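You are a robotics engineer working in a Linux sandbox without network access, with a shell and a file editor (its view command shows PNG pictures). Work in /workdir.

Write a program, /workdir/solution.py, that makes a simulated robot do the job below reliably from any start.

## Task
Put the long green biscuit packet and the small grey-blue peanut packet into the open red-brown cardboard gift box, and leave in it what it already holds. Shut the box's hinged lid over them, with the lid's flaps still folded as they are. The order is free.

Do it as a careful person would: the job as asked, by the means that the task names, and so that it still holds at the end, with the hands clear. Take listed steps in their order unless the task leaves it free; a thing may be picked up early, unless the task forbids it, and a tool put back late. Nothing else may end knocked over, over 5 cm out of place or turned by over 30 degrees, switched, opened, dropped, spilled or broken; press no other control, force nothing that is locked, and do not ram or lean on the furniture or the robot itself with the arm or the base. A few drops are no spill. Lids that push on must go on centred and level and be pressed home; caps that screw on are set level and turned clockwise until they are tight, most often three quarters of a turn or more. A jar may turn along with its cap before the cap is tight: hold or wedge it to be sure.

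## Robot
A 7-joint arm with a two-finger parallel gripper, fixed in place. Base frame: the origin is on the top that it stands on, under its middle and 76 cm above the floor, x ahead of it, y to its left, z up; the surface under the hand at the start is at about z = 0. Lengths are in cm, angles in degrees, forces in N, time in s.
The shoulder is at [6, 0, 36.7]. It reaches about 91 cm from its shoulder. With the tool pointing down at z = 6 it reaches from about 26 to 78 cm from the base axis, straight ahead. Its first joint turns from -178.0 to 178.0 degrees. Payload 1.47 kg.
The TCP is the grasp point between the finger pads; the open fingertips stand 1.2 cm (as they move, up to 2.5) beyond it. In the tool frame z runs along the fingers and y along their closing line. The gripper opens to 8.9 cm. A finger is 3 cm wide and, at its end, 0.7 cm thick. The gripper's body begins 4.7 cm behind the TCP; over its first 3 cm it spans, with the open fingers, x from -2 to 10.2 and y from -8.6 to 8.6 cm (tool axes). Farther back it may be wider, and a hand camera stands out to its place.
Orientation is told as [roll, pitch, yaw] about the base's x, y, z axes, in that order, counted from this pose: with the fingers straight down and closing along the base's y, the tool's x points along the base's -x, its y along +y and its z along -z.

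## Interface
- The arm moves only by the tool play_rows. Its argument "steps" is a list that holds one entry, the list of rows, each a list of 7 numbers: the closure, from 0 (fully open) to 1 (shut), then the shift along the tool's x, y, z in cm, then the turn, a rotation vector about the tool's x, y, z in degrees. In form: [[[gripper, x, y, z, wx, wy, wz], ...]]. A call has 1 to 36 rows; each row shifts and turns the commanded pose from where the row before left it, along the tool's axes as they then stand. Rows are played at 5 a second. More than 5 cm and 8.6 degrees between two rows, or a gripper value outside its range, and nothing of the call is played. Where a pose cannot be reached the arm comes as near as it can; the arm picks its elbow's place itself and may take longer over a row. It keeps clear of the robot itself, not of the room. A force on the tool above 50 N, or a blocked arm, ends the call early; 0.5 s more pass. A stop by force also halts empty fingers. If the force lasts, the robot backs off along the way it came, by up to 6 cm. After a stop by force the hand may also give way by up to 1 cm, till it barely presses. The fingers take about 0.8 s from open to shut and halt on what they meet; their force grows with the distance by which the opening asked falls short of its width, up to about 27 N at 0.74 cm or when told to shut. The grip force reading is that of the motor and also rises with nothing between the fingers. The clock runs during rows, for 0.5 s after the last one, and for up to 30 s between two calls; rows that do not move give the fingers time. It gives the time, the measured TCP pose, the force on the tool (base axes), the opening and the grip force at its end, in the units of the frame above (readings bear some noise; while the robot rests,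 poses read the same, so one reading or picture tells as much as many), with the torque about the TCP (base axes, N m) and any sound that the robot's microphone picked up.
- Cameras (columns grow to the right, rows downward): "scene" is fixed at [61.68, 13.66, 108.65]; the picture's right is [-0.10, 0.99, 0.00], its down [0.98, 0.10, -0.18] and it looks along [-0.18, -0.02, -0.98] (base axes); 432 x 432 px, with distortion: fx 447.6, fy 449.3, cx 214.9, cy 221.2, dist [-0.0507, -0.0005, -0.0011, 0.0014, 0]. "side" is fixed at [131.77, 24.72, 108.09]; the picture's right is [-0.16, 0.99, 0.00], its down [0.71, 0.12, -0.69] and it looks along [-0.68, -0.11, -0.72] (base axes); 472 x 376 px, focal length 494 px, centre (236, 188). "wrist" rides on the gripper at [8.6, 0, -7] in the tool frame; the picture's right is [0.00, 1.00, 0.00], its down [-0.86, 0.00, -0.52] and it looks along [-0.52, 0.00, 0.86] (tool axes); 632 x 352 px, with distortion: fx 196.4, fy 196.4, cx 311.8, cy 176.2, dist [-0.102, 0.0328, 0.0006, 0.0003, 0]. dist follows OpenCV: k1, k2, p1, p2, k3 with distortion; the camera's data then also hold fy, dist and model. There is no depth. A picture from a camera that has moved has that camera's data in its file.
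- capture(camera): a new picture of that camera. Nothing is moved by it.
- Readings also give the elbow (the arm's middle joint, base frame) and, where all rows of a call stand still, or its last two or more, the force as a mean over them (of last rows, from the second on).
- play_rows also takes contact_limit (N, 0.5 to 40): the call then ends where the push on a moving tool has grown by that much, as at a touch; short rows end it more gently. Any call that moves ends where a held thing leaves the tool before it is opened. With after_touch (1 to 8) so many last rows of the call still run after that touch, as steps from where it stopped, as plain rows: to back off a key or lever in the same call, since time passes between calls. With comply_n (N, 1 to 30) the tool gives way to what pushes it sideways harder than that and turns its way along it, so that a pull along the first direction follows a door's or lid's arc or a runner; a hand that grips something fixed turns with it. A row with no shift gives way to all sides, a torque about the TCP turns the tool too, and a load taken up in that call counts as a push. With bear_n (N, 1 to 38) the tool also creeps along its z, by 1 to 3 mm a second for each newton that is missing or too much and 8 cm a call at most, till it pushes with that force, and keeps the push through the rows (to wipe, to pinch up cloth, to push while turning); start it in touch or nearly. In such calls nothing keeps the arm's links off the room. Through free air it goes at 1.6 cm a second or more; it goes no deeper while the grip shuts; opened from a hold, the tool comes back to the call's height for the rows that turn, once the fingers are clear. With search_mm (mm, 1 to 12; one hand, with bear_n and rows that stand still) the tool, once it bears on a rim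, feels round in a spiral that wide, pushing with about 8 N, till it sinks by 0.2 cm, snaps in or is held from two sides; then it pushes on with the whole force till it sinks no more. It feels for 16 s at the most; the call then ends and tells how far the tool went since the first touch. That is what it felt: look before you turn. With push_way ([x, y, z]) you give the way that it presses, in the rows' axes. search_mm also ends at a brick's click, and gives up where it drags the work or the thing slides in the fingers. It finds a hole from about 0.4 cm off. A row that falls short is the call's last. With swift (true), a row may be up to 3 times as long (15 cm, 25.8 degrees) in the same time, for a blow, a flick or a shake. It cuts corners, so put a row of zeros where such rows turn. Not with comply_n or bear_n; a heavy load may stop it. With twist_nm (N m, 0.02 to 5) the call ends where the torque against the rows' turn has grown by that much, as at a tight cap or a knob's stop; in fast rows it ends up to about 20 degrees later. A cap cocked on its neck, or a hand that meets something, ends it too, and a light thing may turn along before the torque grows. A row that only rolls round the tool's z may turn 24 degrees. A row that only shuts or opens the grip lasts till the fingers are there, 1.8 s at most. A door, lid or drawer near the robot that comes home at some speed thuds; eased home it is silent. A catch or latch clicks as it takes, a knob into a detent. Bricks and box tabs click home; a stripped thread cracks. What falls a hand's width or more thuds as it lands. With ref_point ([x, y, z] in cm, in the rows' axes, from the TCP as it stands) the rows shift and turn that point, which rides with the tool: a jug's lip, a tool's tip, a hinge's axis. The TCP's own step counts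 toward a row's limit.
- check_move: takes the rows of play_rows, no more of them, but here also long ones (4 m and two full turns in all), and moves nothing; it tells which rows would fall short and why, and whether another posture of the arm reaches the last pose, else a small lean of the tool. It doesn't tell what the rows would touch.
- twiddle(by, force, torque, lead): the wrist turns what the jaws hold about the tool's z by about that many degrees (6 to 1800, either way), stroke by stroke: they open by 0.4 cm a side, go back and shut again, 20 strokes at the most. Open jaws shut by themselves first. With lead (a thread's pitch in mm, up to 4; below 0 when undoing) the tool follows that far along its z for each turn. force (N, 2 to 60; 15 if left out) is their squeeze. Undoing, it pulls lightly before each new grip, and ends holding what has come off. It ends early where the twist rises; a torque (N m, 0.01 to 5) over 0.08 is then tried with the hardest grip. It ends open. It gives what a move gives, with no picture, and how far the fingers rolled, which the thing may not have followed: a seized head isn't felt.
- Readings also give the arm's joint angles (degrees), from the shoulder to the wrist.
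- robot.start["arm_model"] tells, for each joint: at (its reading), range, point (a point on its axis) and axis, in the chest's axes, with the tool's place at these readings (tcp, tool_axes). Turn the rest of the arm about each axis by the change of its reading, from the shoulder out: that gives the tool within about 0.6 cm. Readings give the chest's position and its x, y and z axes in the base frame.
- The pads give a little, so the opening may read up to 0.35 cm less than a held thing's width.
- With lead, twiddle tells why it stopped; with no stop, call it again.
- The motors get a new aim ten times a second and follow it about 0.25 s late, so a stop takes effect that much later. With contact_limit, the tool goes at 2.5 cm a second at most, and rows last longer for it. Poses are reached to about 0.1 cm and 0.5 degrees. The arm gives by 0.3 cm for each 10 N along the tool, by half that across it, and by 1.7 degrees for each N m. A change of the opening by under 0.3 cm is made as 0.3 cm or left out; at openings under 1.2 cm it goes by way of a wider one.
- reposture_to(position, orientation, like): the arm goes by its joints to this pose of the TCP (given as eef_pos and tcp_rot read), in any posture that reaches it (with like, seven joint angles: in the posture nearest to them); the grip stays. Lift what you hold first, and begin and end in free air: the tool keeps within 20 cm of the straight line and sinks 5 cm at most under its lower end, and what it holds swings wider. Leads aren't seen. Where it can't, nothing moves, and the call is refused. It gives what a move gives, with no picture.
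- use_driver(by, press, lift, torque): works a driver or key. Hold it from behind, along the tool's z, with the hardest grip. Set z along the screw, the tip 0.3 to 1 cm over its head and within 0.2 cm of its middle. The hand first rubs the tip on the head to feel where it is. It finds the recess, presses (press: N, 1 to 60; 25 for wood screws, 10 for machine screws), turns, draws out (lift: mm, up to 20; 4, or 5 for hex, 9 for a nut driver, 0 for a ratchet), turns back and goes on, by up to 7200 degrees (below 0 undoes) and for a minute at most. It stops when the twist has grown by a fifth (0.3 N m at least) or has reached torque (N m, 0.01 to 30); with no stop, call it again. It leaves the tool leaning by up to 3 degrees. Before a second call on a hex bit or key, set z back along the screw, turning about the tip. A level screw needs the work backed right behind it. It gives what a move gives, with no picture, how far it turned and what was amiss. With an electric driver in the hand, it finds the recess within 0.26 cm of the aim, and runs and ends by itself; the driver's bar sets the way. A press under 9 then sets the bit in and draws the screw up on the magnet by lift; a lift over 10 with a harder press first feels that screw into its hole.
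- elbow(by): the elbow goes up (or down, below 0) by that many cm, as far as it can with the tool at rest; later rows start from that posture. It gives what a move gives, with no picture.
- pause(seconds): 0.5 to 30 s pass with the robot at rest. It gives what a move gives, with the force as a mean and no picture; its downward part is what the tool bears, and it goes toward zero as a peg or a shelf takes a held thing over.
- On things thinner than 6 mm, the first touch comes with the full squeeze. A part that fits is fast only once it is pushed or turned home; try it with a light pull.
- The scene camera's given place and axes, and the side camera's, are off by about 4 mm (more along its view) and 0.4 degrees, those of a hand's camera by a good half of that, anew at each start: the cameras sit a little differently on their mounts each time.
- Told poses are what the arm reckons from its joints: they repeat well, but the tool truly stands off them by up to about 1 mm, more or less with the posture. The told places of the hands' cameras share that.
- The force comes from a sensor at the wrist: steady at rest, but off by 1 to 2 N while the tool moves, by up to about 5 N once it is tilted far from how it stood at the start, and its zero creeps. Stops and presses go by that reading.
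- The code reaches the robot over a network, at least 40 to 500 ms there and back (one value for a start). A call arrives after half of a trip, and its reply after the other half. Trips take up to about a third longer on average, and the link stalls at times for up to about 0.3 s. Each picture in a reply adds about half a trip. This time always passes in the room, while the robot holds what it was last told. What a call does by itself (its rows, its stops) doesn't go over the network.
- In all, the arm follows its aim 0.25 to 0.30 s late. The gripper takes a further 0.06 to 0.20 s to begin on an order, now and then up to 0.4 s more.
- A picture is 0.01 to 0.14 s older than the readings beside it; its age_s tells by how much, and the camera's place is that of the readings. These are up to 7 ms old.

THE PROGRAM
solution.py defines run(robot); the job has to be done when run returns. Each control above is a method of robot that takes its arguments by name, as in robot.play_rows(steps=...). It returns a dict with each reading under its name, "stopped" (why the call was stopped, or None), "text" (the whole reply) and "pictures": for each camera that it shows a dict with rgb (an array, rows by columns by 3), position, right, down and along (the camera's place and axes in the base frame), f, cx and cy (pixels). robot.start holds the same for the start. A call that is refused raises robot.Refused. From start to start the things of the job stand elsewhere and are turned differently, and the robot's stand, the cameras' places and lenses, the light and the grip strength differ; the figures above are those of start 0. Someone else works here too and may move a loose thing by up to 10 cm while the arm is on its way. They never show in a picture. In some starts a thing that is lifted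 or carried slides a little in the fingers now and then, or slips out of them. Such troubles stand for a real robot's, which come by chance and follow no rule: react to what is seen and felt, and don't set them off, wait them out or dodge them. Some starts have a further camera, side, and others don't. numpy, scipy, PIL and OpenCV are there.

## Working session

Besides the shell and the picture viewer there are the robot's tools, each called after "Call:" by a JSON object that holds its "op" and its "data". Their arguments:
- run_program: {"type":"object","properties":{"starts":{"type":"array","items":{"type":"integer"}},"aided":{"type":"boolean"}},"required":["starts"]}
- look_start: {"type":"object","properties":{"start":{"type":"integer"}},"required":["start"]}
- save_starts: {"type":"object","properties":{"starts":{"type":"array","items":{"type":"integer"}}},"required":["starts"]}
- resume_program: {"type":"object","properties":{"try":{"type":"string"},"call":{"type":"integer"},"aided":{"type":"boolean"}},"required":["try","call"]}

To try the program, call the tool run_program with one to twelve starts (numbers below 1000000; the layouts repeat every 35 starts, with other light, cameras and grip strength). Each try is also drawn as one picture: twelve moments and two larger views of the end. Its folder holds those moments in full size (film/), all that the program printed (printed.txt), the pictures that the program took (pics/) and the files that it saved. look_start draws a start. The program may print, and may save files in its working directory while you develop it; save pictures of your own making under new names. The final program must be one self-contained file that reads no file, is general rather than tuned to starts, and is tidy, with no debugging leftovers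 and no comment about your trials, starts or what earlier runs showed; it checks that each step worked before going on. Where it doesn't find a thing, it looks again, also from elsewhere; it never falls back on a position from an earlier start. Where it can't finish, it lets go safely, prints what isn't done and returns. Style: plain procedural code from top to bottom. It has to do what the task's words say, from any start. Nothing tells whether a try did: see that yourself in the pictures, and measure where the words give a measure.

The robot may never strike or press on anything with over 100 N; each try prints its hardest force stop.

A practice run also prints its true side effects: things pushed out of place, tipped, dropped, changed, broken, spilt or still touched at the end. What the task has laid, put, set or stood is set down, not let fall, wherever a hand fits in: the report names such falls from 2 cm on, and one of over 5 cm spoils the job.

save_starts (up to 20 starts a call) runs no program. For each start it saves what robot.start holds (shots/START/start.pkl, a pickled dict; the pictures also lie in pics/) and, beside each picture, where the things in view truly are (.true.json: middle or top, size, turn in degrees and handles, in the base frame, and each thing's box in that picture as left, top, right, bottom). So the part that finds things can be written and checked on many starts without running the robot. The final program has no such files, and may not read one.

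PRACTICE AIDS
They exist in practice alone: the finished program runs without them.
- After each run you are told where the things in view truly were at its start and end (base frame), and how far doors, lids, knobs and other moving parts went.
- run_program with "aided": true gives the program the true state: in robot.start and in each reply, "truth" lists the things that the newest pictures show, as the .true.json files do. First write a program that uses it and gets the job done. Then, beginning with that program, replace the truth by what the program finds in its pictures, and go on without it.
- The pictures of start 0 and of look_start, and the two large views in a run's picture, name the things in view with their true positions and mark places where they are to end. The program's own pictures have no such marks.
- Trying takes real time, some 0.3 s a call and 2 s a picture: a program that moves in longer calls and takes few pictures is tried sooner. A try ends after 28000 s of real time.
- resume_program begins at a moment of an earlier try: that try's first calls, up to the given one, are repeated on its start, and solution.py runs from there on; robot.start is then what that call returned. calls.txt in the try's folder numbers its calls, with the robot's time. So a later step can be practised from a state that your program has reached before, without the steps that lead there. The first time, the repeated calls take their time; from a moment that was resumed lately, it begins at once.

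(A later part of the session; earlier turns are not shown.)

View /tmp/m.png

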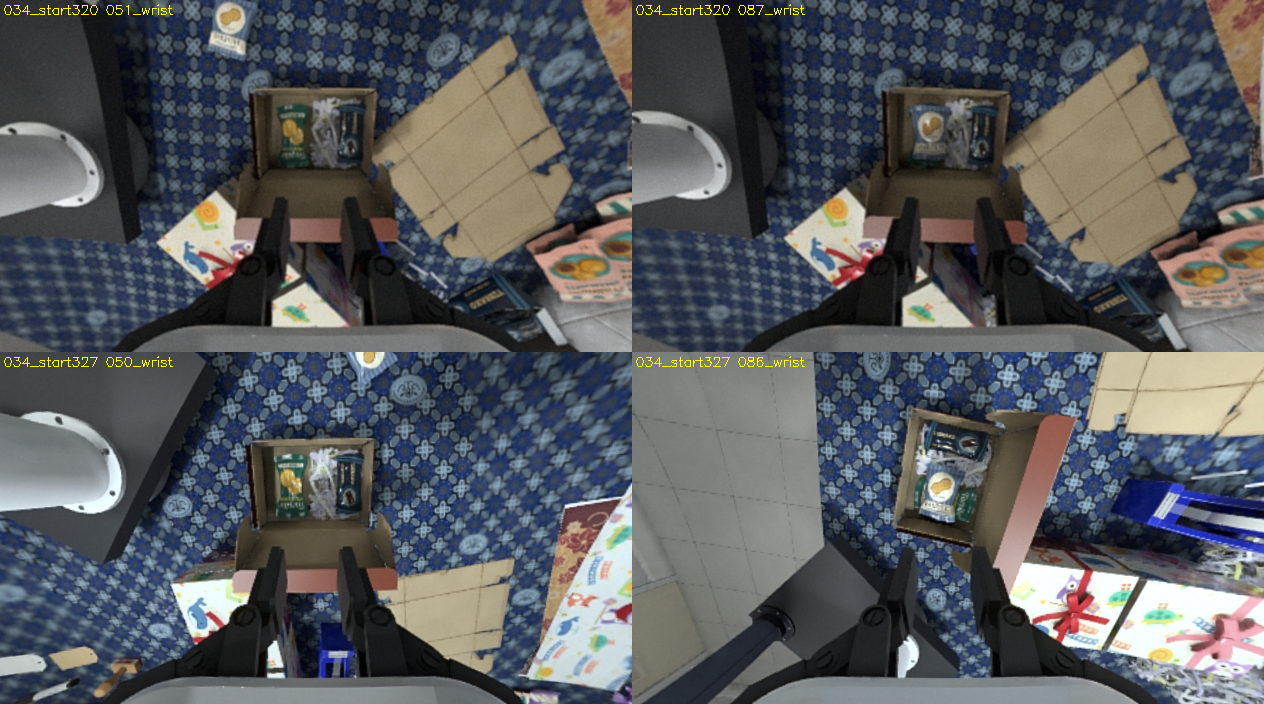

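View /workdir/runs/034_start322/film.png

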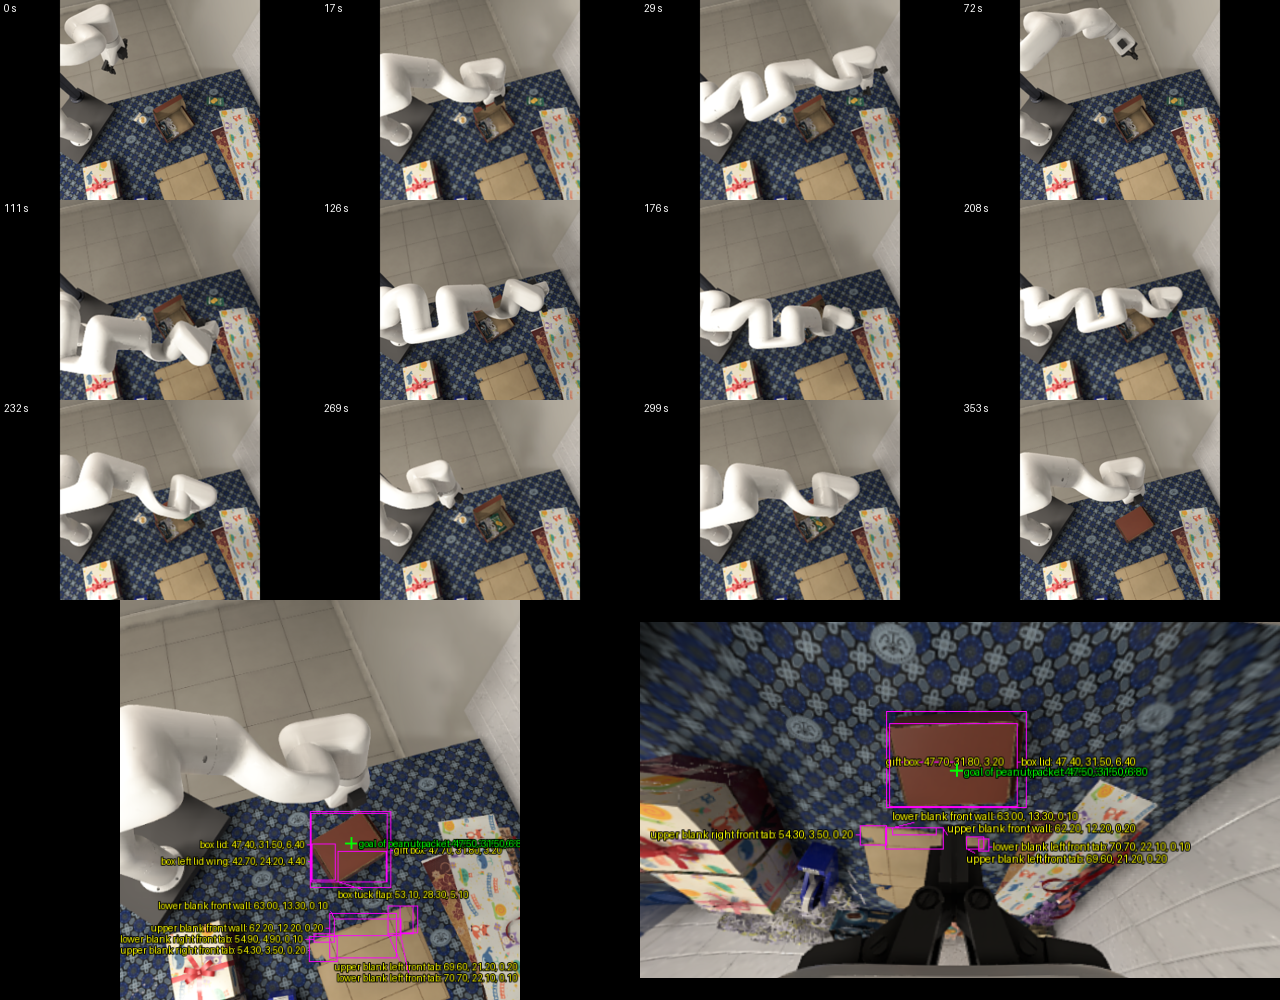

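Call:
{"op": "run_program", "data": {"starts": [332,333,334,335,336,337,338,339,340,341,342,343]}}

```text
start 332: the program ran to its end; ended at 243 s after 94 calls; force stops 0; side effects: none; picture: runs/035_start332/film.png
truly, at the start (base frame, cm): biscuit packet middle [34.3, 26.5, 1.0], turned -44.0 degrees; gift box middle [48.8, 22.0, 3.2], turned 37.0 degrees; peanut packet middle [26.5, 16.8, 1.0], turned -40.0 degrees; box lid middle [43.6, 28.2, 13.0], turned to -10.0 degrees (shut 90.0, open -90.0); box left lid wing middle [37.9, 21.3, 13.0], turned to 88.0 degrees (shut 90.0, open 0.0); box tuck flap middle [43.6, 28.1, 19.7], turned to 102.0 degrees (shut 90.0, open 0.0); wafer bar middle [43.4, 17.9, 2.5], turned 37.0 degrees; piece of tape middle [51.7, -13.2, 7.6], turned -142.0 degrees; gift with a red bow middle [29.5, -14.3, 10.0], turned -134.0 degrees; box right lid wing middle [51.7, 31.8, 13.0], turned to 88.0 degrees (shut 90.0, open 0.0); handful of shredded paper middle [45.2, 19.3, 0.9], turned 37.0 degrees; upper blank right front tab middle [54.3, 3.5, 0.2], turned to -0.0 degrees (shut 90.0, open 0.0); lower blank right front tab middle [54.9, 4.9, 0.1], turned to -0.0 degrees (shut 90.0, open 0.0); maroon gift middle [29.7, -14.3, 3.2], turned -135.0 degrees; upper blank front wall middle [62.2, 12.2, 0.2], turned to 0.0 degrees (shut 90.0, open 0.0); upper blank right wall middle [61.9, -3.3, 0.2], turned to 0.0 degrees (shut 90.0, open 0.0)
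truly, at the end (base frame, cm): gift box middle [48.8, 22.0, 3.2], turned 37.0 degrees; peanut packet middle [50.8, 23.2, 2.8]; box lid middle [48.4, 21.8, 6.4], turned to 90.0 degrees (shut 90.0, open -90.0); box left lid wing middle [41.2, 16.9, 4.4], turned to 88.0 degrees (shut 90.0, open 0.0); box tuck flap middle [52.3, 16.6, 5.1], turned to 102.0 degrees (shut 90.0, open 0.0); handful of shredded paper middle [45.2, 19.3, 0.9], turned 37.0 degrees; upper blank front wall middle [62.2, 12.2, 0.2], turned to 0.0 degrees (shut 90.0, open 0.0); lower blank front wall middle [63.0, 13.3, 0.1], turned to 0.0 degrees (shut 90.0, open 0.0); lower blank right front tab middle [54.9, 4.9, 0.1], turned to -0.0 degrees (shut 90.0, open 0.0); upper blank right front tab middle [54.3, 3.5, 0.2], turned to -0.0 degrees (shut 90.0, open 0.0); upper blank left front tab middle [69.6, 21.2, 0.2], turned to 0.0 degrees (shut 90.0, open 0.0); lower blank left front tab middle [70.7, 22.1, 0.1], turned to 0.0 degrees (shut 90.0, open 0.0); flat box blank middle [69.7, 5.7, 0.2], turned -131.0 degrees; upper blank right wall middle [61.9, -3.3, 0.2], turned to 0.0 degrees (shut 90.0, open 0.0); upper blank left wall middle [77.5, 14.7, 0.2], turned to 0.0 degrees (shut 90.0, open 0.0)
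truly, parts that move: box lid turns from 90 (shut) to -90 (open) degrees: -10 at the start, -10 to 90 on the way, 90 at the end; box left lid wing turns from 90 (shut) to 0 (open) degrees: 88 at the start, 88 to 88 on the way, 88 at the end; box tuck flap turns from 90 (shut) to 0 (open) degrees: 102 at the start, 102 to 102 on the way, 102 at the end; box right lid wing turns from 90 (shut) to 0 (open) degrees: 88 at the start, 88 to 88 on the way, 88 at the end; upper blank right front tab turns from 90 (shut) to 0 (open) degrees: -0 at the start, -0 to -0 on the way, -0 at the end; lower blank right front tab turns from 90 (shut) to 0 (open) degrees: -0 at the start, -0 to -0 on the way, -0 at the end; upper blank front wall turns from 90 (shut) to 0 (open) degrees: 0 at the start, 0 to 0 on the way, 0 at the end; upper blank right wall turns from 90 (shut) to 0 (open) degrees: 0 at the start, 0 to 0 on the way, 0 at the end
Done: both packets are in the box and its lid is shut.

start 333: the program ran to its end; ended at 194 s after 80 calls; force stops 0; side effects: none; picture: runs/035_start333/film.png
truly, at the start (base frame, cm): biscuit packet middle [46.8, 59.5, 1.0], turned -109.0 degrees; gift box middle [52.7, 34.0, 3.2], turned 155.0 degrees; peanut packet middle [35.5, 51.2, 1.0], turned 138.0 degrees; box lid middle [49.5, 26.5, 13.0], turned to -10.0 degrees (shut 90.0, open -90.0); box right lid wing middle [42.6, 32.1, 13.0], turned to 88.0 degrees (shut 90.0, open 0.0); box tuck flap middle [49.6, 26.6, 19.7], turned to 102.0 degrees (shut 90.0, open 0.0)
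truly, at the end (base frame, cm): biscuit packet middle [49.6, 35.2, 1.0]; gift box middle [52.7, 34.0, 3.2], turned 155.0 degrees; peanut packet middle [52.1, 34.7, 2.8]; box lid middle [53.0, 33.7, 6.4], turned to 90.0 degrees (shut 90.0, open -90.0); box right lid wing middle [45.0, 37.1, 4.4], turned to 88.0 degrees (shut 90.0, open 0.0); box tuck flap middle [55.8, 39.7, 5.1], turned to 102.0 degrees (shut 90.0, open 0.0); box left lid wing middle [60.7, 29.7, 4.4], turned to 88.0 degrees (shut 90.0, open 0.0); wafer bar middle [58.8, 31.1, 2.5], turned 154.0 degrees; handful of shredded paper middle [56.7, 32.1, 0.9], turned 154.0 degrees; gift with a red bow middle [50.7, 6.9, 10.0], turned -134.0 degrees; maroon gift middle [50.9, 6.9, 3.2], turned -135.0 degrees; upper blank right front tab middle [75.5, 24.7, 0.2], turned to -0.0 degrees (shut 90.0, open 0.0); lower blank right front tab middle [76.1, 26.1, 0.1], turned to -0.0 degrees (shut 90.0, open 0.0); piece of tape middle [72.9, 8.0, 7.6], turned -142.0 degrees; upper blank front wall middle [83.4, 33.4, 0.2], turned to 0.0 degrees (shut 90.0, open 0.0)
truly, parts that move: box lid turns from 90 (shut) to -90 (open) degrees: -10 at the start, -10 to 90 on the way, 90 at the end; box right lid wing turns from 90 (shut) to 0 (open) degrees: 88 at the start, 88 to 88 on the way, 88 at the end; box tuck flap turns from 90 (shut) to 0 (open) degrees: 102 at the start, 102 to 102 on the way, 102 at the end; box left lid wing turns from 90 (shut) to 0 (open) degrees: 88 at the start, 88 to 88 on the way, 88 at the end; upper blank right front tab turns from 90 (shut) to 0 (open) degrees: -0 at the start, -0 to -0 on the way, -0 at the end; lower blank right front tab turns from 90 (shut) to 0 (open) degrees: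 -0 at the start, -0 to -0 on the way, -0 at the end; upper blank front wall turns from 90 (shut) to 0 (open) degrees: 0 at the start, 0 to 0 on the way, 0 at the end; lower blank front wall turns from 90 (shut) to 0 (open) degrees: 0 at the start, 0 to 0 on the way, 0 at the end
Done: both packets are in the box and its lid is shut.

start 334: the program ran to its end; ended at 266 s after 96 calls; force stops 0; side effects: none; picture: runs/035_start334/film.png
truly, at the start (base frame, cm): biscuit packet middle [27.4, -41.5, 1.0], turned -20.0 degrees; gift box middle [32.2, -63.0, 3.2], turned -132.0 degrees; peanut packet middle [7.5, -20.5, 1.0], turned -94.0 degrees; box lid middle [38.4, -68.2, 13.0], turned to -10.0 degrees (shut 90.0, open -90.0); piece of tape middle [-13.2, -51.7, 7.6], turned 127.0 degrees; upper blank right front tab middle [3.5, -54.3, 0.2], turned to -0.0 degrees (shut 90.0, open 0.0); lower blank right front tab middle [4.9, -54.9, 0.1], turned to -0.0 degrees (shut 90.0, open 0.0); tape roll middle [-20.6, -57.4, 7.8], turned to -0.0 degrees (shut 0.0, open 360.0); upper blank front wall middle [12.2, -62.2, 0.2], turned to 0.0 degrees (shut 90.0, open 0.0); upper blank right wall middle [-3.4, -61.9, 0.2], turned to 0.0 degrees (shut 90.0, open 0.0); lower blank right wall middle [-2.2, -62.3, 0.1], turned to 0.0 degrees (shut 90.0, open 0.0); lower blank front wall middle [13.3, -63.0, 0.1], turned to 0.0 degrees (shut 90.0, open 0.0); gift with a red bow middle [-14.4, -29.5, 10.0], turned 136.0 degrees; tape dispenser middle [-17.6, -55.1, 4.5], turned 127.0 degrees; flat box blank middle [5.7, -69.7, 0.2], turned 139.0 degrees; box tuck flap middle [38.3, -68.1, 19.7], turned to 102.0 degrees (shut 90.0, open 0.0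)
truly, at the end (base frame, cm): biscuit packet middle [29.9, -65.6, 1.0]; gift box middle [32.2, -63.0, 3.2], turned -132.0 degrees; peanut packet middle [30.1, -64.3, 2.8]; box lid middle [32.5, -62.8, 6.4], turned to 90.0 degrees (shut 90.0, open -90.0); box left lid wing middle [38.6, -56.6, 4.4], turned to 88.0 degrees (shut 90.0, open 0.0); box tuck flap middle [27.7, -58.4, 5.1], turned to 102.0 degrees (shut 90.0, open 0.0); wafer bar middle [36.7, -58.1, 2.5], turned -132.0 degrees; handful of shredded paper middle [35.1, -59.8, 0.9], turned -132.0 degrees; box right lid wing middle [27.0, -69.5, 4.4], turned to 88.0 degrees (shut 90.0, open 0.0); upper blank left front tab middle [21.2, -69.6, 0.2], turned to 0.0 degrees (shut 90.0, open 0.0); lower blank left front tab middle [22.1, -70.8, 0.1], turned to 0.0 degrees (shut 90.0, open 0.0); lower blank front wall middle [13.3, -63.0, 0.1], turned to 0.0 degrees (shut 90.0, open 0.0); upper blank front wall middle [12.2, -62.2, 0.2], turned to 0.0 degrees (shut 90.0, open 0.0); upper blank left wall middle [14.7, -77.5, 0.2], turned to 0.0 degrees (shut 90.0, open 0.0); lower blank left wall middle [15.3, -78.4, 0.1], turned to 0.0 degrees (shut 90.0, open 0.0); lower blank right front tab middle [4.9, -54.9, 0.1], turned to -0.0 degrees (shut 90.0, open 0.0)
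truly, parts that move: box lid turns from 90 (shut) to -90 (open) degrees: -10 at the start, -10 to 90 on the way, 90 at the end; upper blank right front tab turns from 90 (shut) to 0 (open) degrees: -0 at the start, -0 to -0 on the way, -0 at the end; lower blank right front tab turns from 90 (shut) to 0 (open) degrees: -0 at the start, -0 to -0 on the way, -0 at the end; tape roll turns from 0 (shut) to 360 (open) degrees: -0 at the start, -0 to -0 on the way, -0 at the end; upper blank front wall turns from 90 (shut) to 0 (open) degrees: 0 at the start, 0 to 0 on the way, 0 at the end; upper blank right wall turns from 90 (shut) to 0 (open) degrees: 0 at the start, 0 to 0 on the way, 0 at the end; lower blank right wall turns from 90 (shut) to 0 (open) degrees: 0 at the start, 0 to 0 on the way, 0 at the end; lower blank front wall turns from 90 (shut) to 0 (open) degrees: 0 at the start, 0 to 0 on the way, 0 at the end
Done: both packets are in the box and its lid is shut.

start 335: the program ran to its end; ended at 244 s after 100 calls; force stops 0; side effects: none; picture: runs/035_start335/film.png
truly, at the start (base frame, cm): biscuit packet middle [48.7, -42.5, 1.0], turned -170.0 degrees; gift box middle [9.1, -40.5, 3.2], turned 162.0 degrees; peanut packet middle [11.1, -17.7, 1.0], turned -96.0 degrees; box lid middle [7.0, -48.3, 13.0], turned to -10.0 degrees (shut 90.0, open -90.0); box tuck flap middle [7.0, -48.2, 19.7], turned to 102.0 degrees (shut 90.0, open 0.0); box right lid wing middle [-0.7, -43.6, 13.0], turned to 88.0 degrees (shut 90.0, open 0.0); gift with a red bow middle [-14.4, -29.5, 10.0], turned 136.0 degrees; gift with a pink bow middle [-28.1, -43.0, 10.0], turned 134.0 degrees; box left lid wing middle [15.9, -49.0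, 13.0], turned to 88.0 degrees (shut 90.0, open 0.0); tape roll middle [-20.6, -57.4, 7.8], turned to -0.0 degrees (shut 0.0, open 360.0); maroon gift middle [-14.3, -29.7, 3.2], turned 135.0 degrees; tape dispenser middle [-17.6, -55.1, 4.5], turned 127.0 degrees; gift with a pink knot middle [-27.9, -43.1, 3.2], turned 135.0 degrees; upper blank right front tab middle [3.5, -54.3, 0.2], turned to -0.0 degrees (shut 90.0, open 0.0)
truly, at the end (base frame, cm): biscuit packet middle [6.0, -39.4, 1.0]; gift box middle [9.1, -40.5, 3.2], turned 162.0 degrees; peanut packet middle [8.4, -38.8, 2.8]; box lid middle [9.4, -40.7, 6.4], turned to 90.0 degrees (shut 90.0, open -90.0); box tuck flap middle [11.5, -34.4, 5.1], turned to 102.0 degrees (shut 90.0, open 0.0); box left lid wing middle [17.6, -43.7, 4.4], turned to 88.0 degrees (shut 90.0, open 0.0); wafer bar middle [15.5, -42.5, 2.5], turned 162.0 degrees; box right lid wing middle [1.1, -38.4, 4.4], turned to 88.0 degrees (shut 90.0, open 0.0); handful of shredded paper middle [13.3, -41.8, 0.9], turned 162.0 degrees; lower blank right front tab middle [4.9, -54.9, 0.1], turned to -0.0 degrees (shut 90.0, open 0.0); upper blank right front tab middle [3.5, -54.3, 0.2], turned to -0.0 degrees (shut 90.0, open 0.0); gift with a red bow middle [-14.4, -29.5, 10.0], turned 136.0 degrees; upper blank front wall middle [12.2, -62.2, 0.2], turned to 0.0 degrees (shut 90.0, open 0.0); lower blank front wall middle [13.3, -63.0, 0.1], turned to 0.0 degrees (shut 90.0, open 0.0); maroon gift middle [-14.3, -29.7, 3.2], turned 135.0 degrees; lower blank right wall middle [-2.2, -62.3, 0.1], turned to 0.0 degrees (shut 90.0, open 0.0)
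truly, parts that move: box lid turns from 90 (shut) to -90 (open) degrees: -10 at the start, -10 to 90 on the way, 90 at the end; box tuck flap turns from 90 (shut) to 0 (open) degrees: 102 at the start, 102 to 102 on the way, 102 at the end; box right lid wing turns from 90 (shut) to 0 (open) degrees: 88 at the start, 88 to 88 on the way, 88 at the end; box left lid wing turns from 90 (shut) to 0 (open) degrees: 88 at the start, 88 to 88 on the way, 88 at the end; tape roll turns from 0 (shut) to 360 (open) degrees: -0 at the start, -0 to -0 on the way, -0 at the end; upper blank right front tab turns from 90 (shut) to 0 (open) degrees: -0 at the start, -0 to -0 on the way, -0 at the end; upper blank right wall turns from 90 (shut) to 0 (open) degrees: 0 at the start, 0 to 0 on the way, 0 at the end; lower blank right wall turns from 90 (shut) to 0 (open) degrees: 0 at the start, 0 to 0 on the way, 0 at the end
Done: both packets are in the box and its lid is shut.

start 336: the program ran to its end; ended at 256 s after 95 calls; force stops 0; side effects: none; picture: runs/035_start336/film.png
truly, at the start (base frame, cm): biscuit packet middle [66.7, 55.2, 1.0], turned 94.0 degrees; gift box middle [58.9, 36.3, 3.2], turned 33.0 degrees; peanut packet middle [25.2, 16.2, 1.0], turned -77.0 degrees; box lid middle [54.2, 42.9, 13.0], turned to -10.0 degrees (shut 90.0, open -90.0); gift with a red bow middle [50.7, 6.9, 10.0], turned -134.0 degrees; gift with a pink bow middle [64.2, -6.9, 10.0], turned -136.0 degrees; maroon gift middle [50.9, 6.9, 3.2], turned -135.0 degrees; gift with a pink knot middle [64.3, -6.7, 3.2], turned -134.0 degrees
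truly, at the end (base frame, cm): biscuit packet middle [61.8, 38.1, 1.0]; gift box middle [58.9, 36.3, 3.2], turned 33.0 degrees; peanut packet middle [61.4, 36.2, 2.6]; box lid middle [58.5, 36.1, 6.4], turned to 90.0 degrees (shut 90.0, open -90.0); box left lid wing middle [51.0, 31.8, 4.4], turned to 88.0 degrees (shut 90.0, open 0.0); box tuck flap middle [62.1, 30.6, 5.1], turned to 102.0 degrees (shut 90.0, open 0.0); box right lid wing middle [65.6, 41.2, 4.4], turned to 88.0 degrees (shut 90.0, open 0.0); wafer bar middle [53.3, 32.6, 2.5], turned 33.0 degrees; handful of shredded paper middle [55.2, 33.9, 0.9], turned 33.0 degrees; gift with a red bow middle [50.7, 6.9, 10.0], turned -134.0 degrees; lower blank right front tab middle [76.1, 26.1, 0.1], turned to -0.0 degrees (shut 90.0, open 0.0); upper blank right front tab middle [75.5, 24.7, 0.2], turned to -0.0 degrees (shut 90.0, open 0.0); upper blank front wall middle [83.4, 33.4, 0.2], turned to 0.0 degrees (shut 90.0, open 0.0); maroon gift middle [50.9, 6.9, 3.2], turned -135.0 degrees; lower blank front wall middle [84.2, 34.5, 0.1], turned to 0.0 degrees (shut 90.0, open 0.0); piece of tape middle [72.9, 8.0, 7.6], turned -142.0 degrees
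truly, parts that move: box lid turns from 90 (shut) to -90 (open) degrees: -10 at the start, -10 to 90 on the way, 90 at the end; box tuck flap turns from 90 (shut) to 0 (open) degrees: 102 at the start, 102 to 102 on the way, 102 at the end; box left lid wing turns from 90 (shut) to 0 (open) degrees: 88 at the start, 88 to 88 on the way, 88 at the end; box right lid wing turns from 90 (shut) to 0 (open) degrees: 88 at the start, 88 to 88 on the way, 88 at the end; upper blank right front tab turns from 90 (shut) to 0 (open) degrees: -0 at the start, -0 to -0 on the way, -0 at the end; lower blank right front tab turns from 90 (shut) to 0 (open) degrees: -0 at the start, -0 to -0 on the way, -0 at the end; upper blank front wall turns from 90 (shut) to 0 (open) degrees: 0 at the start, 0 to 0 on the way, 0 at the end; lower blank front wall turns from 90 (shut) to 0 (open) degrees: 0 at the start, 0 to 0 on the way, 0 at the end
Done: both packets are in the box and its lid is shut.

start 337: the program ran to its end; ended at 200 s after 80 calls; force stops 0; side effects: none; picture: runs/035_start337/film.png
truly, at the start (base frame, cm): biscuit packet middle [47.7, 56.5, 1.0], turned 132.0 degrees; gift box middle [51.1, 31.5, 3.2], turned -89.0 degrees; peanut packet middle [17.2, 28.4, 1.0], turned -103.0 degrees; box lid middle [59.2, 32.0, 13.0], turned to -10.0 degrees (shut 90.0, open -90.0); box tuck flap middle [59.1, 32.0, 19.7], turned to 102.0 degrees (shut 90.0, open 0.0); box right lid wing middle [57.3, 23.3, 13.0], turned to 88.0 degrees (shut 90.0, open 0.0); box left lid wing middle [57.0, 40.7, 13.0], turned to 88.0 degrees (shut 90.0, open 0.0); wafer bar middle [51.0, 38.2, 2.5], turned -89.0 degrees; handful of shredded paper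 middle [51.1, 35.9, 0.9], turned -89.0 degrees
truly, at the end (base frame, cm): biscuit packet middle [51.0, 27.9, 1.0]; gift box middle [51.1, 31.5, 3.2], turned -89.0 degrees; peanut packet middle [50.0, 30.0, 2.7]; box lid middle [51.2, 31.9, 6.4], turned to 90.0 degrees (shut 90.0, open -90.0); box tuck flap middle [44.7, 31.8, 5.1], turned to 102.0 degrees (shut 90.0, open 0.0); box left lid wing middle [51.5, 40.6, 4.4], turned to 88.0 degrees (shut 90.0, open 0.0); wafer bar middle [51.0, 38.2, 2.5], turned -89.0 degrees; box right lid wing middle [51.7, 23.2, 4.4], turned to 88.0 degrees (shut 90.0, open 0.0); handful of shredded paper middle [51.1, 35.9, 0.9], turned -89.0 degrees; upper blank front wall middle [65.7, 15.7, 0.2], turned to 0.0 degrees (shut 90.0, open 0.0); upper blank left front tab middle [73.2, 24.8, 0.2], turned to 0.0 degrees (shut 90.0, open 0.0); lower blank right front tab middle [58.4, 8.4, 0.1], turned to -0.0 degrees (shut 90.0, open 0.0); lower blank left front tab middle [74.3, 25.7, 0.1], turned to 0.0 degrees (shut 90.0, open 0.0); upper blank right front tab middle [57.9, 7.0, 0.2], turned to -0.0 degrees (shut 90.0, open 0.0)
truly, parts that move: box lid turns from 90 (shut) to -90 (open) degrees: -10 at the start, -10 to 90 on the way, 90 at the end; box tuck flap turns from 90 (shut) to 0 (open) degrees: 102 at the start, 102 to 102 on the way, 102 at the end; box right lid wing turns from 90 (shut) to 0 (open) degrees: 88 at the start, 88 to 88 on the way, 88 at the end; box left lid wing turns from 90 (shut) to 0 (open) degrees: 88 at the start, 88 to 88 on the way, 88 at the end; upper blank front wall turns from 90 (shut) to 0 (open) degrees: 0 at the start, 0 to 0 on the way, 0 at the end; lower blank front wall turns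 from 90 (shut) to 0 (open) degrees: 0 at the start, 0 to 0 on the way, 0 at the end; lower blank right front tab turns from 90 (shut) to 0 (open) degrees: -0 at the start, -0 to -0 on the way, -0 at the end; upper blank right front tab turns from 90 (shut) to 0 (open) degrees: -0 at the start, -0 to -0 on the way, -0 at the end
Done: both packets are in the box and its lid is shut.

start 338: the program ran to its end; ended at 272 s after 96 calls; force stops 0; side effects: none; picture: runs/035_start338/film.png
truly, at the start (base frame, cm): biscuit packet middle [85.4, -1.1, 1.0], turned -159.0 degrees; gift box middle [80.7, -19.5, 3.2], turned -89.0 degrees; peanut packet middle [33.8, -4.8, 1.0], turned 151.0 degrees; box lid middle [88.8, -19.0, 13.0], turned to -10.0 degrees (shut 90.0, open -90.0); gift with a red bow middle [30.7, -31.0, 10.0], turned -179.0 degrees; maroon gift middle [30.9, -31.1, 3.2], turned 179.0 degrees
truly, at the end (base frame, cm): biscuit packet middle [81.3, -22.6, 1.0]; gift box middle [80.7, -19.5, 3.2], turned -89.0 degrees; peanut packet middle [81.0, -23.1, 2.6]; box lid middle [80.8, -19.1, 6.4], turned to 90.0 degrees (shut 90.0, open -90.0); box tuck flap middle [74.2, -19.2, 5.1], turned to 102.0 degrees (shut 90.0, open 0.0); box left lid wing middle [81.0, -10.4, 4.4], turned to 88.0 degrees (shut 90.0, open 0.0); wafer bar middle [80.6, -12.8, 2.5], turned -89.0 degrees; handful of shredded paper middle [80.6, -15.1, 0.9], turned -89.0 degrees; box right lid wing middle [81.3, -27.8, 4.4], turned to 88.0 degrees (shut 90.0, open 0.0); lower blank front wall middle [74.0, -35.2, 0.1], turned to 0.0 degrees (shut 90.0, open 0.0); upper blank front wall middle [72.6, -35.4, 0.2], turned to 0.0 degrees (shut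 90.0, open 0.0); upper blank left front tab middle [84.2, -34.3, 0.2], turned to 0.0 degrees (shut 90.0, open 0.0); lower blank left front tab middle [85.7, -34.4, 0.1], turned to 0.0 degrees (shut 90.0, open 0.0); lower blank right front tab middle [62.3, -35.4, 0.1], turned to -0.0 degrees (shut 90.0, open 0.0); upper blank right front tab middle [60.9, -36.0, 0.2], turned to -0.0 degrees (shut 90.0, open 0.0); flat box blank middle [73.3, -45.3, 0.2], turned -176.0 degrees
truly, parts that move: box lid turns from 90 (shut) to -90 (open) degrees: -10 at the start, -10 to 90 on the way, 90 at the end; box tuck flap turns from 90 (shut) to 0 (open) degrees: 102 at the start, 102 to 102 on the way, 102 at the end; box right lid wing turns from 90 (shut) to 0 (open) degrees: 88 at the start, 88 to 88 on the way, 88 at the end; box left lid wing turns from 90 (shut) to 0 (open) degrees: 88 at the start, 88 to 88 on the way, 88 at the end; lower blank front wall turns from 90 (shut) to 0 (open) degrees: 0 at the start, 0 to 0 on the way, 0 at the end; upper blank front wall turns from 90 (shut) to 0 (open) degrees: 0 at the start, 0 to 0 on the way, 0 at the end; upper blank left front tab turns from 90 (shut) to 0 (open) degrees: 0 at the start, 0 to 0 on the way, 0 at the end; lower blank left front tab turns from 90 (shut) to 0 (open) degrees: 0 at the start, 0 to 0 on the way, 0 at the end
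Done: both packets are in the box and its lid is shut.

start 339: the program ran to its end; ended at 244 s after 95 calls; force stops 0; side effects: none; picture: runs/035_start339/film.png
truly, at the start (base frame, cm): biscuit packet middle [57.0, 53.0, 1.0], turned -165.0 degrees; gift box middle [47.0, 30.7, 3.2], turned 51.0 degrees; peanut packet middle [18.0, 21.6, 1.0], turned 166.0 degrees; box lid middle [40.4, 35.4, 13.0], turned to -10.0 degrees (shut 90.0, open -90.0); box left lid wing middle [36.6, 27.4, 13.0], turned to 88.0 degrees (shut 90.0, open 0.0); box tuck flap middle [40.5, 35.3, 19.7], turned to 102.0 degrees (shut 90.0, open 0.0); gift with a red bow middle [33.0, -10.8, 10.0], turned -134.0 degrees; piece of tape middle [55.2, -9.7, 7.6], turned -142.0 degrees; wafer bar middle [42.8, 25.4, 2.5], turned 51.0 degrees; upper blank right front tab middle [57.9, 7.0, 0.2], turned to -0.0 degrees (shut 90.0, open 0.0); lower blank right front tab middle [58.4, 8.4, 0.1], turned to -0.0 degrees (shut 90.0, open 0.0); maroon gift middle [33.2, -10.7, 3.2], turned -135.0 degrees; box right lid wing middle [47.5, 40.9, 13.0], turned to 88.0 degrees (shut 90.0, open 0.0); handful of shredded paper middle [44.2, 27.2, 0.9], turned 51.0 degrees; tape roll middle [60.9, -17.1, 7.8], turned to -0.0 degrees (shut 0.0, open 360.0); gift with a pink bow middle [46.5, -24.6, 10.0], turned -136.0 degrees
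truly, at the end (base frame, cm): biscuit packet middle [49.2, 33.1, 1.0]; gift box middle [47.0, 30.7, 3.2], turned 51.0 degrees; peanut packet middle [48.9, 31.8, 2.7]; box lid middle [46.7, 30.4, 6.4], turned to 90.0 degrees (shut 90.0, open -90.0); box left lid wing middle [40.9, 23.9, 4.4], turned to 88.0 degrees (shut 90.0, open 0.0); box tuck flap middle [51.8, 26.3, 5.1], turned to 102.0 degrees (shut 90.0, open 0.0); box right lid wing middle [51.8, 37.4, 4.4], turned to 88.0 degrees (shut 90.0, open 0.0); wafer bar middle [42.8, 25.4, 2.5], turned 51.0 degrees; handful of shredded paper middle [44.2, 27.2, 0.9], turned 51.0 degrees; upper blank front wall middle [65.7, 15.7, 0.2], turned to 0.0 degrees (shut 90.0, open 0.0); lower blank front wall middle [66.6, 16.9, 0.1], turned to 0.0 degrees (shut 90.0, open 0.0); lower blank right front tab middle [58.4, 8.4, 0.1], turned to -0.0 degrees (shut 90.0, open 0.0); upper blank right front tab middle [57.9, 7.0, 0.2], turned to -0.0 degrees (shut 90.0, open 0.0); upper blank left front tab middle [73.2, 24.8, 0.2], turned to 0.0 degrees (shut 90.0, open 0.0); lower blank left front tab middle [74.3, 25.7, 0.1], turned to 0.0 degrees (shut 90.0, open 0.0)
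truly, parts that move: box lid turns from 90 (shut) to -90 (open) degrees: -10 at the start, -10 to 90 on the way, 90 at the end; box left lid wing turns from 90 (shut) to 0 (open) degrees: 88 at the start, 88 to 88 on the way, 88 at the end; box tuck flap turns from 90 (shut) to 0 (open) degrees: 102 at the start, 102 to 102 on the way, 102 at the end; upper blank right front tab turns from 90 (shut) to 0 (open) degrees: -0 at the start, -0 to -0 on the way, -0 at the end; lower blank right front tab turns from 90 (shut) to 0 (open) degrees: -0 at the start, -0 to -0 on the way, -0 at the end; box right lid wing turns from 90 (shut) to 0 (open) degrees: 88 at the start, 88 to 88 on the way, 88 at the end; tape roll turns from 0 (shut) to 360 (open) degrees: -0 at the start, -0 to -0 on the way, -0 at the end; upper blank front wall turns from 90 (shut) to 0 (open) degrees: 0 at the start, 0 to 0 on the way, 0 at the end
Done: both packets are in the box and its lid is shut.

start 340: the program ran to its end; ended at 177 s after 80 calls; force stops 0; side effects: none; picture: runs/035_start340/film.png
truly, at the start (base frame, cm): biscuit packet middle [52.2, 41.9, 1.0], turned 139.0 degrees; gift box middle [45.3, 18.5, 3.2], turned 161.0 degrees; peanut packet middle [27.7, 28.3, 1.0], turned 12.0 degrees; box lid middle [43.0, 10.8, 13.0], turned to -10.0 degrees (shut 90.0, open -90.0); box right lid wing middle [35.5, 15.6, 13.0], turned to 88.0 degrees (shut 90.0, open 0.0)
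truly, at the end (base frame, cm): biscuit packet middle [42.1, 19.5, 1.0]; gift box middle [45.3, 18.5, 3.2], turned 161.0 degrees; peanut packet middle [43.1, 20.4, 2.8]; box lid middle [45.7, 18.3, 6.4], turned to 90.0 degrees (shut 90.0, open -90.0); box tuck flap middle [47.8, 24.5, 5.1], turned to 102.0 degrees (shut 90.0, open 0.0); box right lid wing middle [37.3, 20.8, 4.4], turned to 88.0 degrees (shut 90.0, open 0.0); box left lid wing middle [53.7, 15.1, 4.4], turned to 88.0 degrees (shut 90.0, open 0.0); wafer bar middle [51.6, 16.3, 2.5], turned 161.0 degrees; handful of shredded paper middle [49.5, 17.1, 0.9], turned 161.0 degrees; lower blank right front tab middle [54.9, 4.9, 0.1], turned to -0.0 degrees (shut 90.0, open 0.0); upper blank right front tab middle [54.3, 3.5, 0.2], turned to -0.0 degrees (shut 90.0, open 0.0); upper blank front wall middle [62.2, 12.2, 0.2], turned to 0.0 degrees (shut 90.0, open 0.0); lower blank front wall middle [63.0, 13.3, 0.1], turned to 0.0 degrees (shut 90.0, open 0.0); upper blank left front tab middle [69.6, 21.2, 0.2], turned to 0.0 degrees (shut 90.0, open 0.0); lower blank left front tab middle [70.8, 22.1, 0.1], turned to 0.0 degrees (shut 90.0, open 0.0); piece of tape middle [51.7, -13.2, 7.6], turned -143.0 degrees
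truly, parts that move: box lid turns from 90 (shut) to -90 (open) degrees: -10 at the start, -10 to 90 on the way, 90 at the end; box right lid wing turns from 90 (shut) to 0 (open) degrees: 88 at the start, 88 to 88 on the way, 88 at the end; box tuck flap turns from 90 (shut) to 0 (open) degrees: 102 at the start, 102 to 102 on the way, 102 at the end; box left lid wing turns from 90 (shut) to 0 (open) degrees: 88 at the start, 88 to 88 on the way, 88 at the end; upper blank right front tab turns from 90 (shut) to 0 (open) degrees: -0 at the start, -0 to -0 on the way, -0 at the end; upper blank front wall turns from 90 (shut) to 0 (open) degrees: 0 at the start, 0 to 0 on the way, 0 at the end; lower blank front wall turns from 90 (shut) to 0 (open) degrees: 0 at the start, 0 to 0 on the way, 0 at the end; lower blank right wall turns from 90 (shut) to 0 (open) degrees: 0 at the start, 0 to 0 on the way, 0 at the end
Done: both packets are in the box and its lid is shut.

start 341: the program ran to its end; ended at 281 s after 94 calls; force stops 0; side effects: none; picture: runs/035_start341/film.png
truly, at the start (base frame, cm): biscuit packet middle [88.4, 3.9, 1.0], turned 74.0 degrees; gift box middle [84.3, -17.4, 3.2], turned 172.0 degrees; peanut packet middle [35.2, 6.4, 1.0], turned 4.0 degrees; box lid middle [83.5, -25.4, 13.0], turned to -10.0 degrees (shut 90.0, open -90.0)
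truly, at the end (base frame, cm): biscuit packet middle [82.3, -16.0, 1.7]; gift box middle [84.3, -17.4, 3.2], turned 172.0 degrees; peanut packet middle [81.9, -18.5, 2.8]; box lid middle [84.7, -17.5, 6.4], turned to 90.0 degrees (shut 90.0, open -90.0); box tuck flap middle [85.7, -11.0, 5.1], turned to 102.0 degrees (shut 90.0, open 0.0); box right lid wing middle [76.0, -16.6, 4.4], turned to 88.0 degrees (shut 90.0, open 0.0); box left lid wing middle [93.2, -19.2, 4.4], turned to 88.0 degrees (shut 90.0, open 0.0); wafer bar middle [91.0, -18.3, 2.5], turned 172.0 degrees; handful of shredded paper middle [88.7, -18.0, 0.9], turned 172.0 degrees; upper blank front wall middle [82.6, -35.4, 0.2], turned to 0.0 degrees (shut 90.0, open 0.0); lower blank front wall middle [84.0, -35.2, 0.1], turned to 0.0 degrees (shut 90.0, open 0.0); upper blank right front tab middle [70.9, -36.0, 0.2], turned to -0.0 degrees (shut 90.0, open 0.0); upper blank left front tab middle [94.2, -34.3, 0.2], turned to 0.0 degrees (shut 90.0, open 0.0); lower blank left front tab middle [95.7, -34.4, 0.1], turned to 0.0 degrees (shut 90.0, open 0.0); flat box blank middle [83.3, -45.3, 0.2], turned -176.0 degrees
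truly, parts that move: box lid turns from 90 (shut) to -90 (open) degrees: -10 at the start, -10 to 90 on the way, 90 at the end; box tuck flap turns from 90 (shut) to 0 (open) degrees: 102 at the start, 102 to 102 on the way, 102 at the end; box right lid wing turns from 90 (shut) to 0 (open) degrees: 88 at the start, 88 to 88 on the way, 88 at the end; box left lid wing turns from 90 (shut) to 0 (open) degrees: 88 at the start, 88 to 88 on the way, 88 at the end; upper blank front wall turns from 90 (shut) to 0 (open) degrees: 0 at the start, 0 to 0 on the way, 0 at the end; lower blank right front tab turns from 90 (shut) to 0 (open) degrees: -0 at the start, -0 to -0 on the way, -0 at the end; upper blank right front tab turns from 90 (shut) to 0 (open) degrees: -0 at the start, -0 to -0 on the way, -0 at the end; lower blank right wall turns from 90 (shut) to 0 (open) degrees: 0 at the start, 0 to 0 on the way, 0 at the end
Done: both packets are in the box and its lid is shut.

start 342: the program ran to its end; ended at 268 s after 93 calls; force stops 0; side effects: none; picture: runs/035_start342/film.png
truly, at the start (base frame, cm): biscuit packet middle [55.1, 62.9, 1.0], turned -31.0 degrees; gift box middle [52.5, 19.4, 3.2], turned -106.0 degrees; peanut packet middle [20.7, 26.4, 1.0], turned -141.0 degrees; box lid middle [60.4, 17.5, 13.0], turned to -10.0 degrees (shut 90.0, open -90.0); box tuck flap middle [60.2, 17.6, 19.7], turned to 102.0 degrees (shut 90.0, open 0.0); box left lid wing middle [60.9, 26.4, 13.0], turned to 88.0 degrees (shut 90.0, open 0.0); box right lid wing middle [55.9, 9.8, 13.0], turned to 88.0 degrees (shut 90.0, open 0.0); wafer bar middle [54.4, 25.9, 2.5], turned -106.0 degrees; handful of shredded paper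 middle [53.7, 23.6, 0.9], turned -106.0 degrees
truly, at the end (base frame, cm): biscuit packet middle [52.0, 16.0, 1.0]; gift box middle [52.5, 19.4, 3.2], turned -106.0 degrees; peanut packet middle [50.5, 17.3, 2.7]; box lid middle [52.7, 19.8, 6.4], turned to 90.0 degrees (shut 90.0, open -90.0); box tuck flap middle [46.4, 21.6, 5.1], turned to 102.0 degrees (shut 90.0, open 0.0); box left lid wing middle [55.5, 28.0, 4.4], turned to 88.0 degrees (shut 90.0, open 0.0); wafer bar middle [54.4, 25.9, 2.5], turned -106.0 degrees; box right lid wing middle [50.6, 11.3, 4.4], turned to 88.0 degrees (shut 90.0, open 0.0); handful of shredded paper middle [53.7, 23.7, 0.9], turned -106.0 degrees; upper blank right front tab middle [61.4, 10.6, 0.2], turned to -0.0 degrees (shut 90.0, open 0.0); upper blank front wall middle [69.3, 19.2, 0.2], turned to 0.0 degrees (shut 90.0, open 0.0); lower blank front wall middle [70.1, 20.4, 0.1], turned to 0.0 degrees (shut 90.0, open 0.0); gift with a red bow middle [36.6, -7.3, 10.0], turned -134.0 degrees; upper blank left front tab middle [76.7, 28.3, 0.2], turned to 0.0 degrees (shut 90.0, open 0.0); upper blank right wall middle [69.0, 3.7, 0.2], turned to 0.0 degrees (shut 90.0, open 0.0); lower blank left front tab middle [77.8, 29.2, 0.1], turned to 0.0 degrees (shut 90.0, open 0.0)
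truly, parts that move: box lid turns from 90 (shut) to -90 (open) degrees: -10 at the start, -10 to 90 on the way, 90 at the end; box tuck flap turns from 90 (shut) to 0 (open) degrees: 102 at the start, 102 to 102 on the way, 102 at the end; box left lid wing turns from 90 (shut) to 0 (open) degrees: 88 at the start, 88 to 88 on the way, 88 at the end; box right lid wing turns from 90 (shut) to 0 (open) degrees: 88 at the start, 88 to 88 on the way, 88 at the end; upper blank front wall turns from 90 (shut) to 0 (open) degrees: 0 at the start, 0 to 0 on the way, 0 at the end; lower blank front wall turns from 90 (shut) to 0 (open) degrees: 0 at the start, 0 to 0 on the way, 0 at the end; upper blank right wall turns from 90 (shut) to 0 (open) degrees: 0 at the start, 0 to 0 on the way, 0 at the end; tape roll turns from 0 (shut) to 360 (open) degrees: -0 at the start, -0 to -0 on the way, -0 at the end
Done: both packets are in the box and its lid is shut.

start 343: the program ran to its end; ended at 383 s after 128 calls; force stops 0; side effects: none; picture: runs/035_start343/film.png
truly, at the start (base frame, cm): biscuit packet middle [86.7, -4.6, 1.0], turned 90.0 degrees; gift box middle [69.3, -18.3, 3.2], turned -73.0 degrees; peanut packet middle [19.9, 8.8, 1.0], turned -133.0 degrees; box lid middle [76.9, -15.5, 13.0], turned to -10.0 degrees (shut 90.0, open -90.0); gift with a red bow middle [20.7, -31.0, 10.0], turned -179.0 degrees; maroon gift middle [20.9, -31.1, 3.2], turned 179.0 degrees
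truly, at the end (base frame, cm): biscuit packet middle [70.3, -21.6, 0.9]; gift box middle [69.3, -18.3, 3.2], turned -73.0 degrees; peanut packet middle [69.0, -20.5, 2.7]; box lid middle [69.3, -17.9, 6.4], turned to 90.0 degrees (shut 90.0, open -90.0); box left lid wing middle [67.0, -9.5, 4.4], turned to 88.0 degrees (shut 90.0, open 0.0); box tuck flap middle [63.0, -19.9, 5.1], turned to 102.0 degrees (shut 90.0, open 0.0); wafer bar middle [67.3, -11.9, 2.5], turned -73.0 degrees; handful of shredded paper middle [68.0, -14.1, 0.9], turned -73.0 degrees; box right lid wing middle [72.3, -26.1, 4.4], turned to 88.0 degrees (shut 90.0, open 0.0); upper blank left front tab middle [74.2, -34.3, 0.2], turned to 0.0 degrees (shut 90.0, open 0.0); lower blank left front tab middle [75.7, -34.4, 0.1], turned to 0.0 degrees (shut 90.0, open 0.0); lower blank front wall middle [64.0, -35.2, 0.1], turned to 0.0 degrees (shut 90.0, open 0.0); upper blank front wall middle [62.6, -35.4, 0.2], turned to 0.0 degrees (shut 90.0, open 0.0); lower blank right front tab middle [52.3, -35.4, 0.1], turned to -0.0 degrees (shut 90.0, open 0.0); upper blank right front tab middle [50.9, -36.0, 0.2], turned to -0.0 degrees (shut 90.0, open 0.0); upper blank left wall middle [75.2, -44.5, 0.2], turned to 0.0 degrees (shut 90.0, open 0.0)
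truly, parts that move: box lid turns from 90 (shut) to -90 (open) degrees: -10 at the start, -10 to 90 on the way, 90 at the end; box tuck flap turns from 90 (shut) to 0 (open) degrees: 102 at the start, 102 to 102 on the way, 102 at the end; box right lid wing turns from 90 (shut) to 0 (open) degrees: 88 at the start, 88 to 88 on the way, 88 at the end; box left lid wing turns from 90 (shut) to 0 (open) degrees: 88 at the start, 88 to 88 on the way, 88 at the end; lower blank front wall turns from 90 (shut) to 0 (open) degrees: 0 at the start, 0 to 0 on the way, 0 at the end; upper blank front wall turns from 90 (shut) to 0 (open) degrees: 0 at the start, 0 to 0 on the way, 0 at the end; upper blank left front tab turns from 90 (shut) to 0 (open) degrees: 0 at the start, 0 to 0 on the way, 0 at the end; lower blank left front tab turns from 90 (shut) to 0 (open) degrees: 0 at the start, 0 to 0 on the way, 0 at the end
Done: both packets are in the box and its lid is shut.
```

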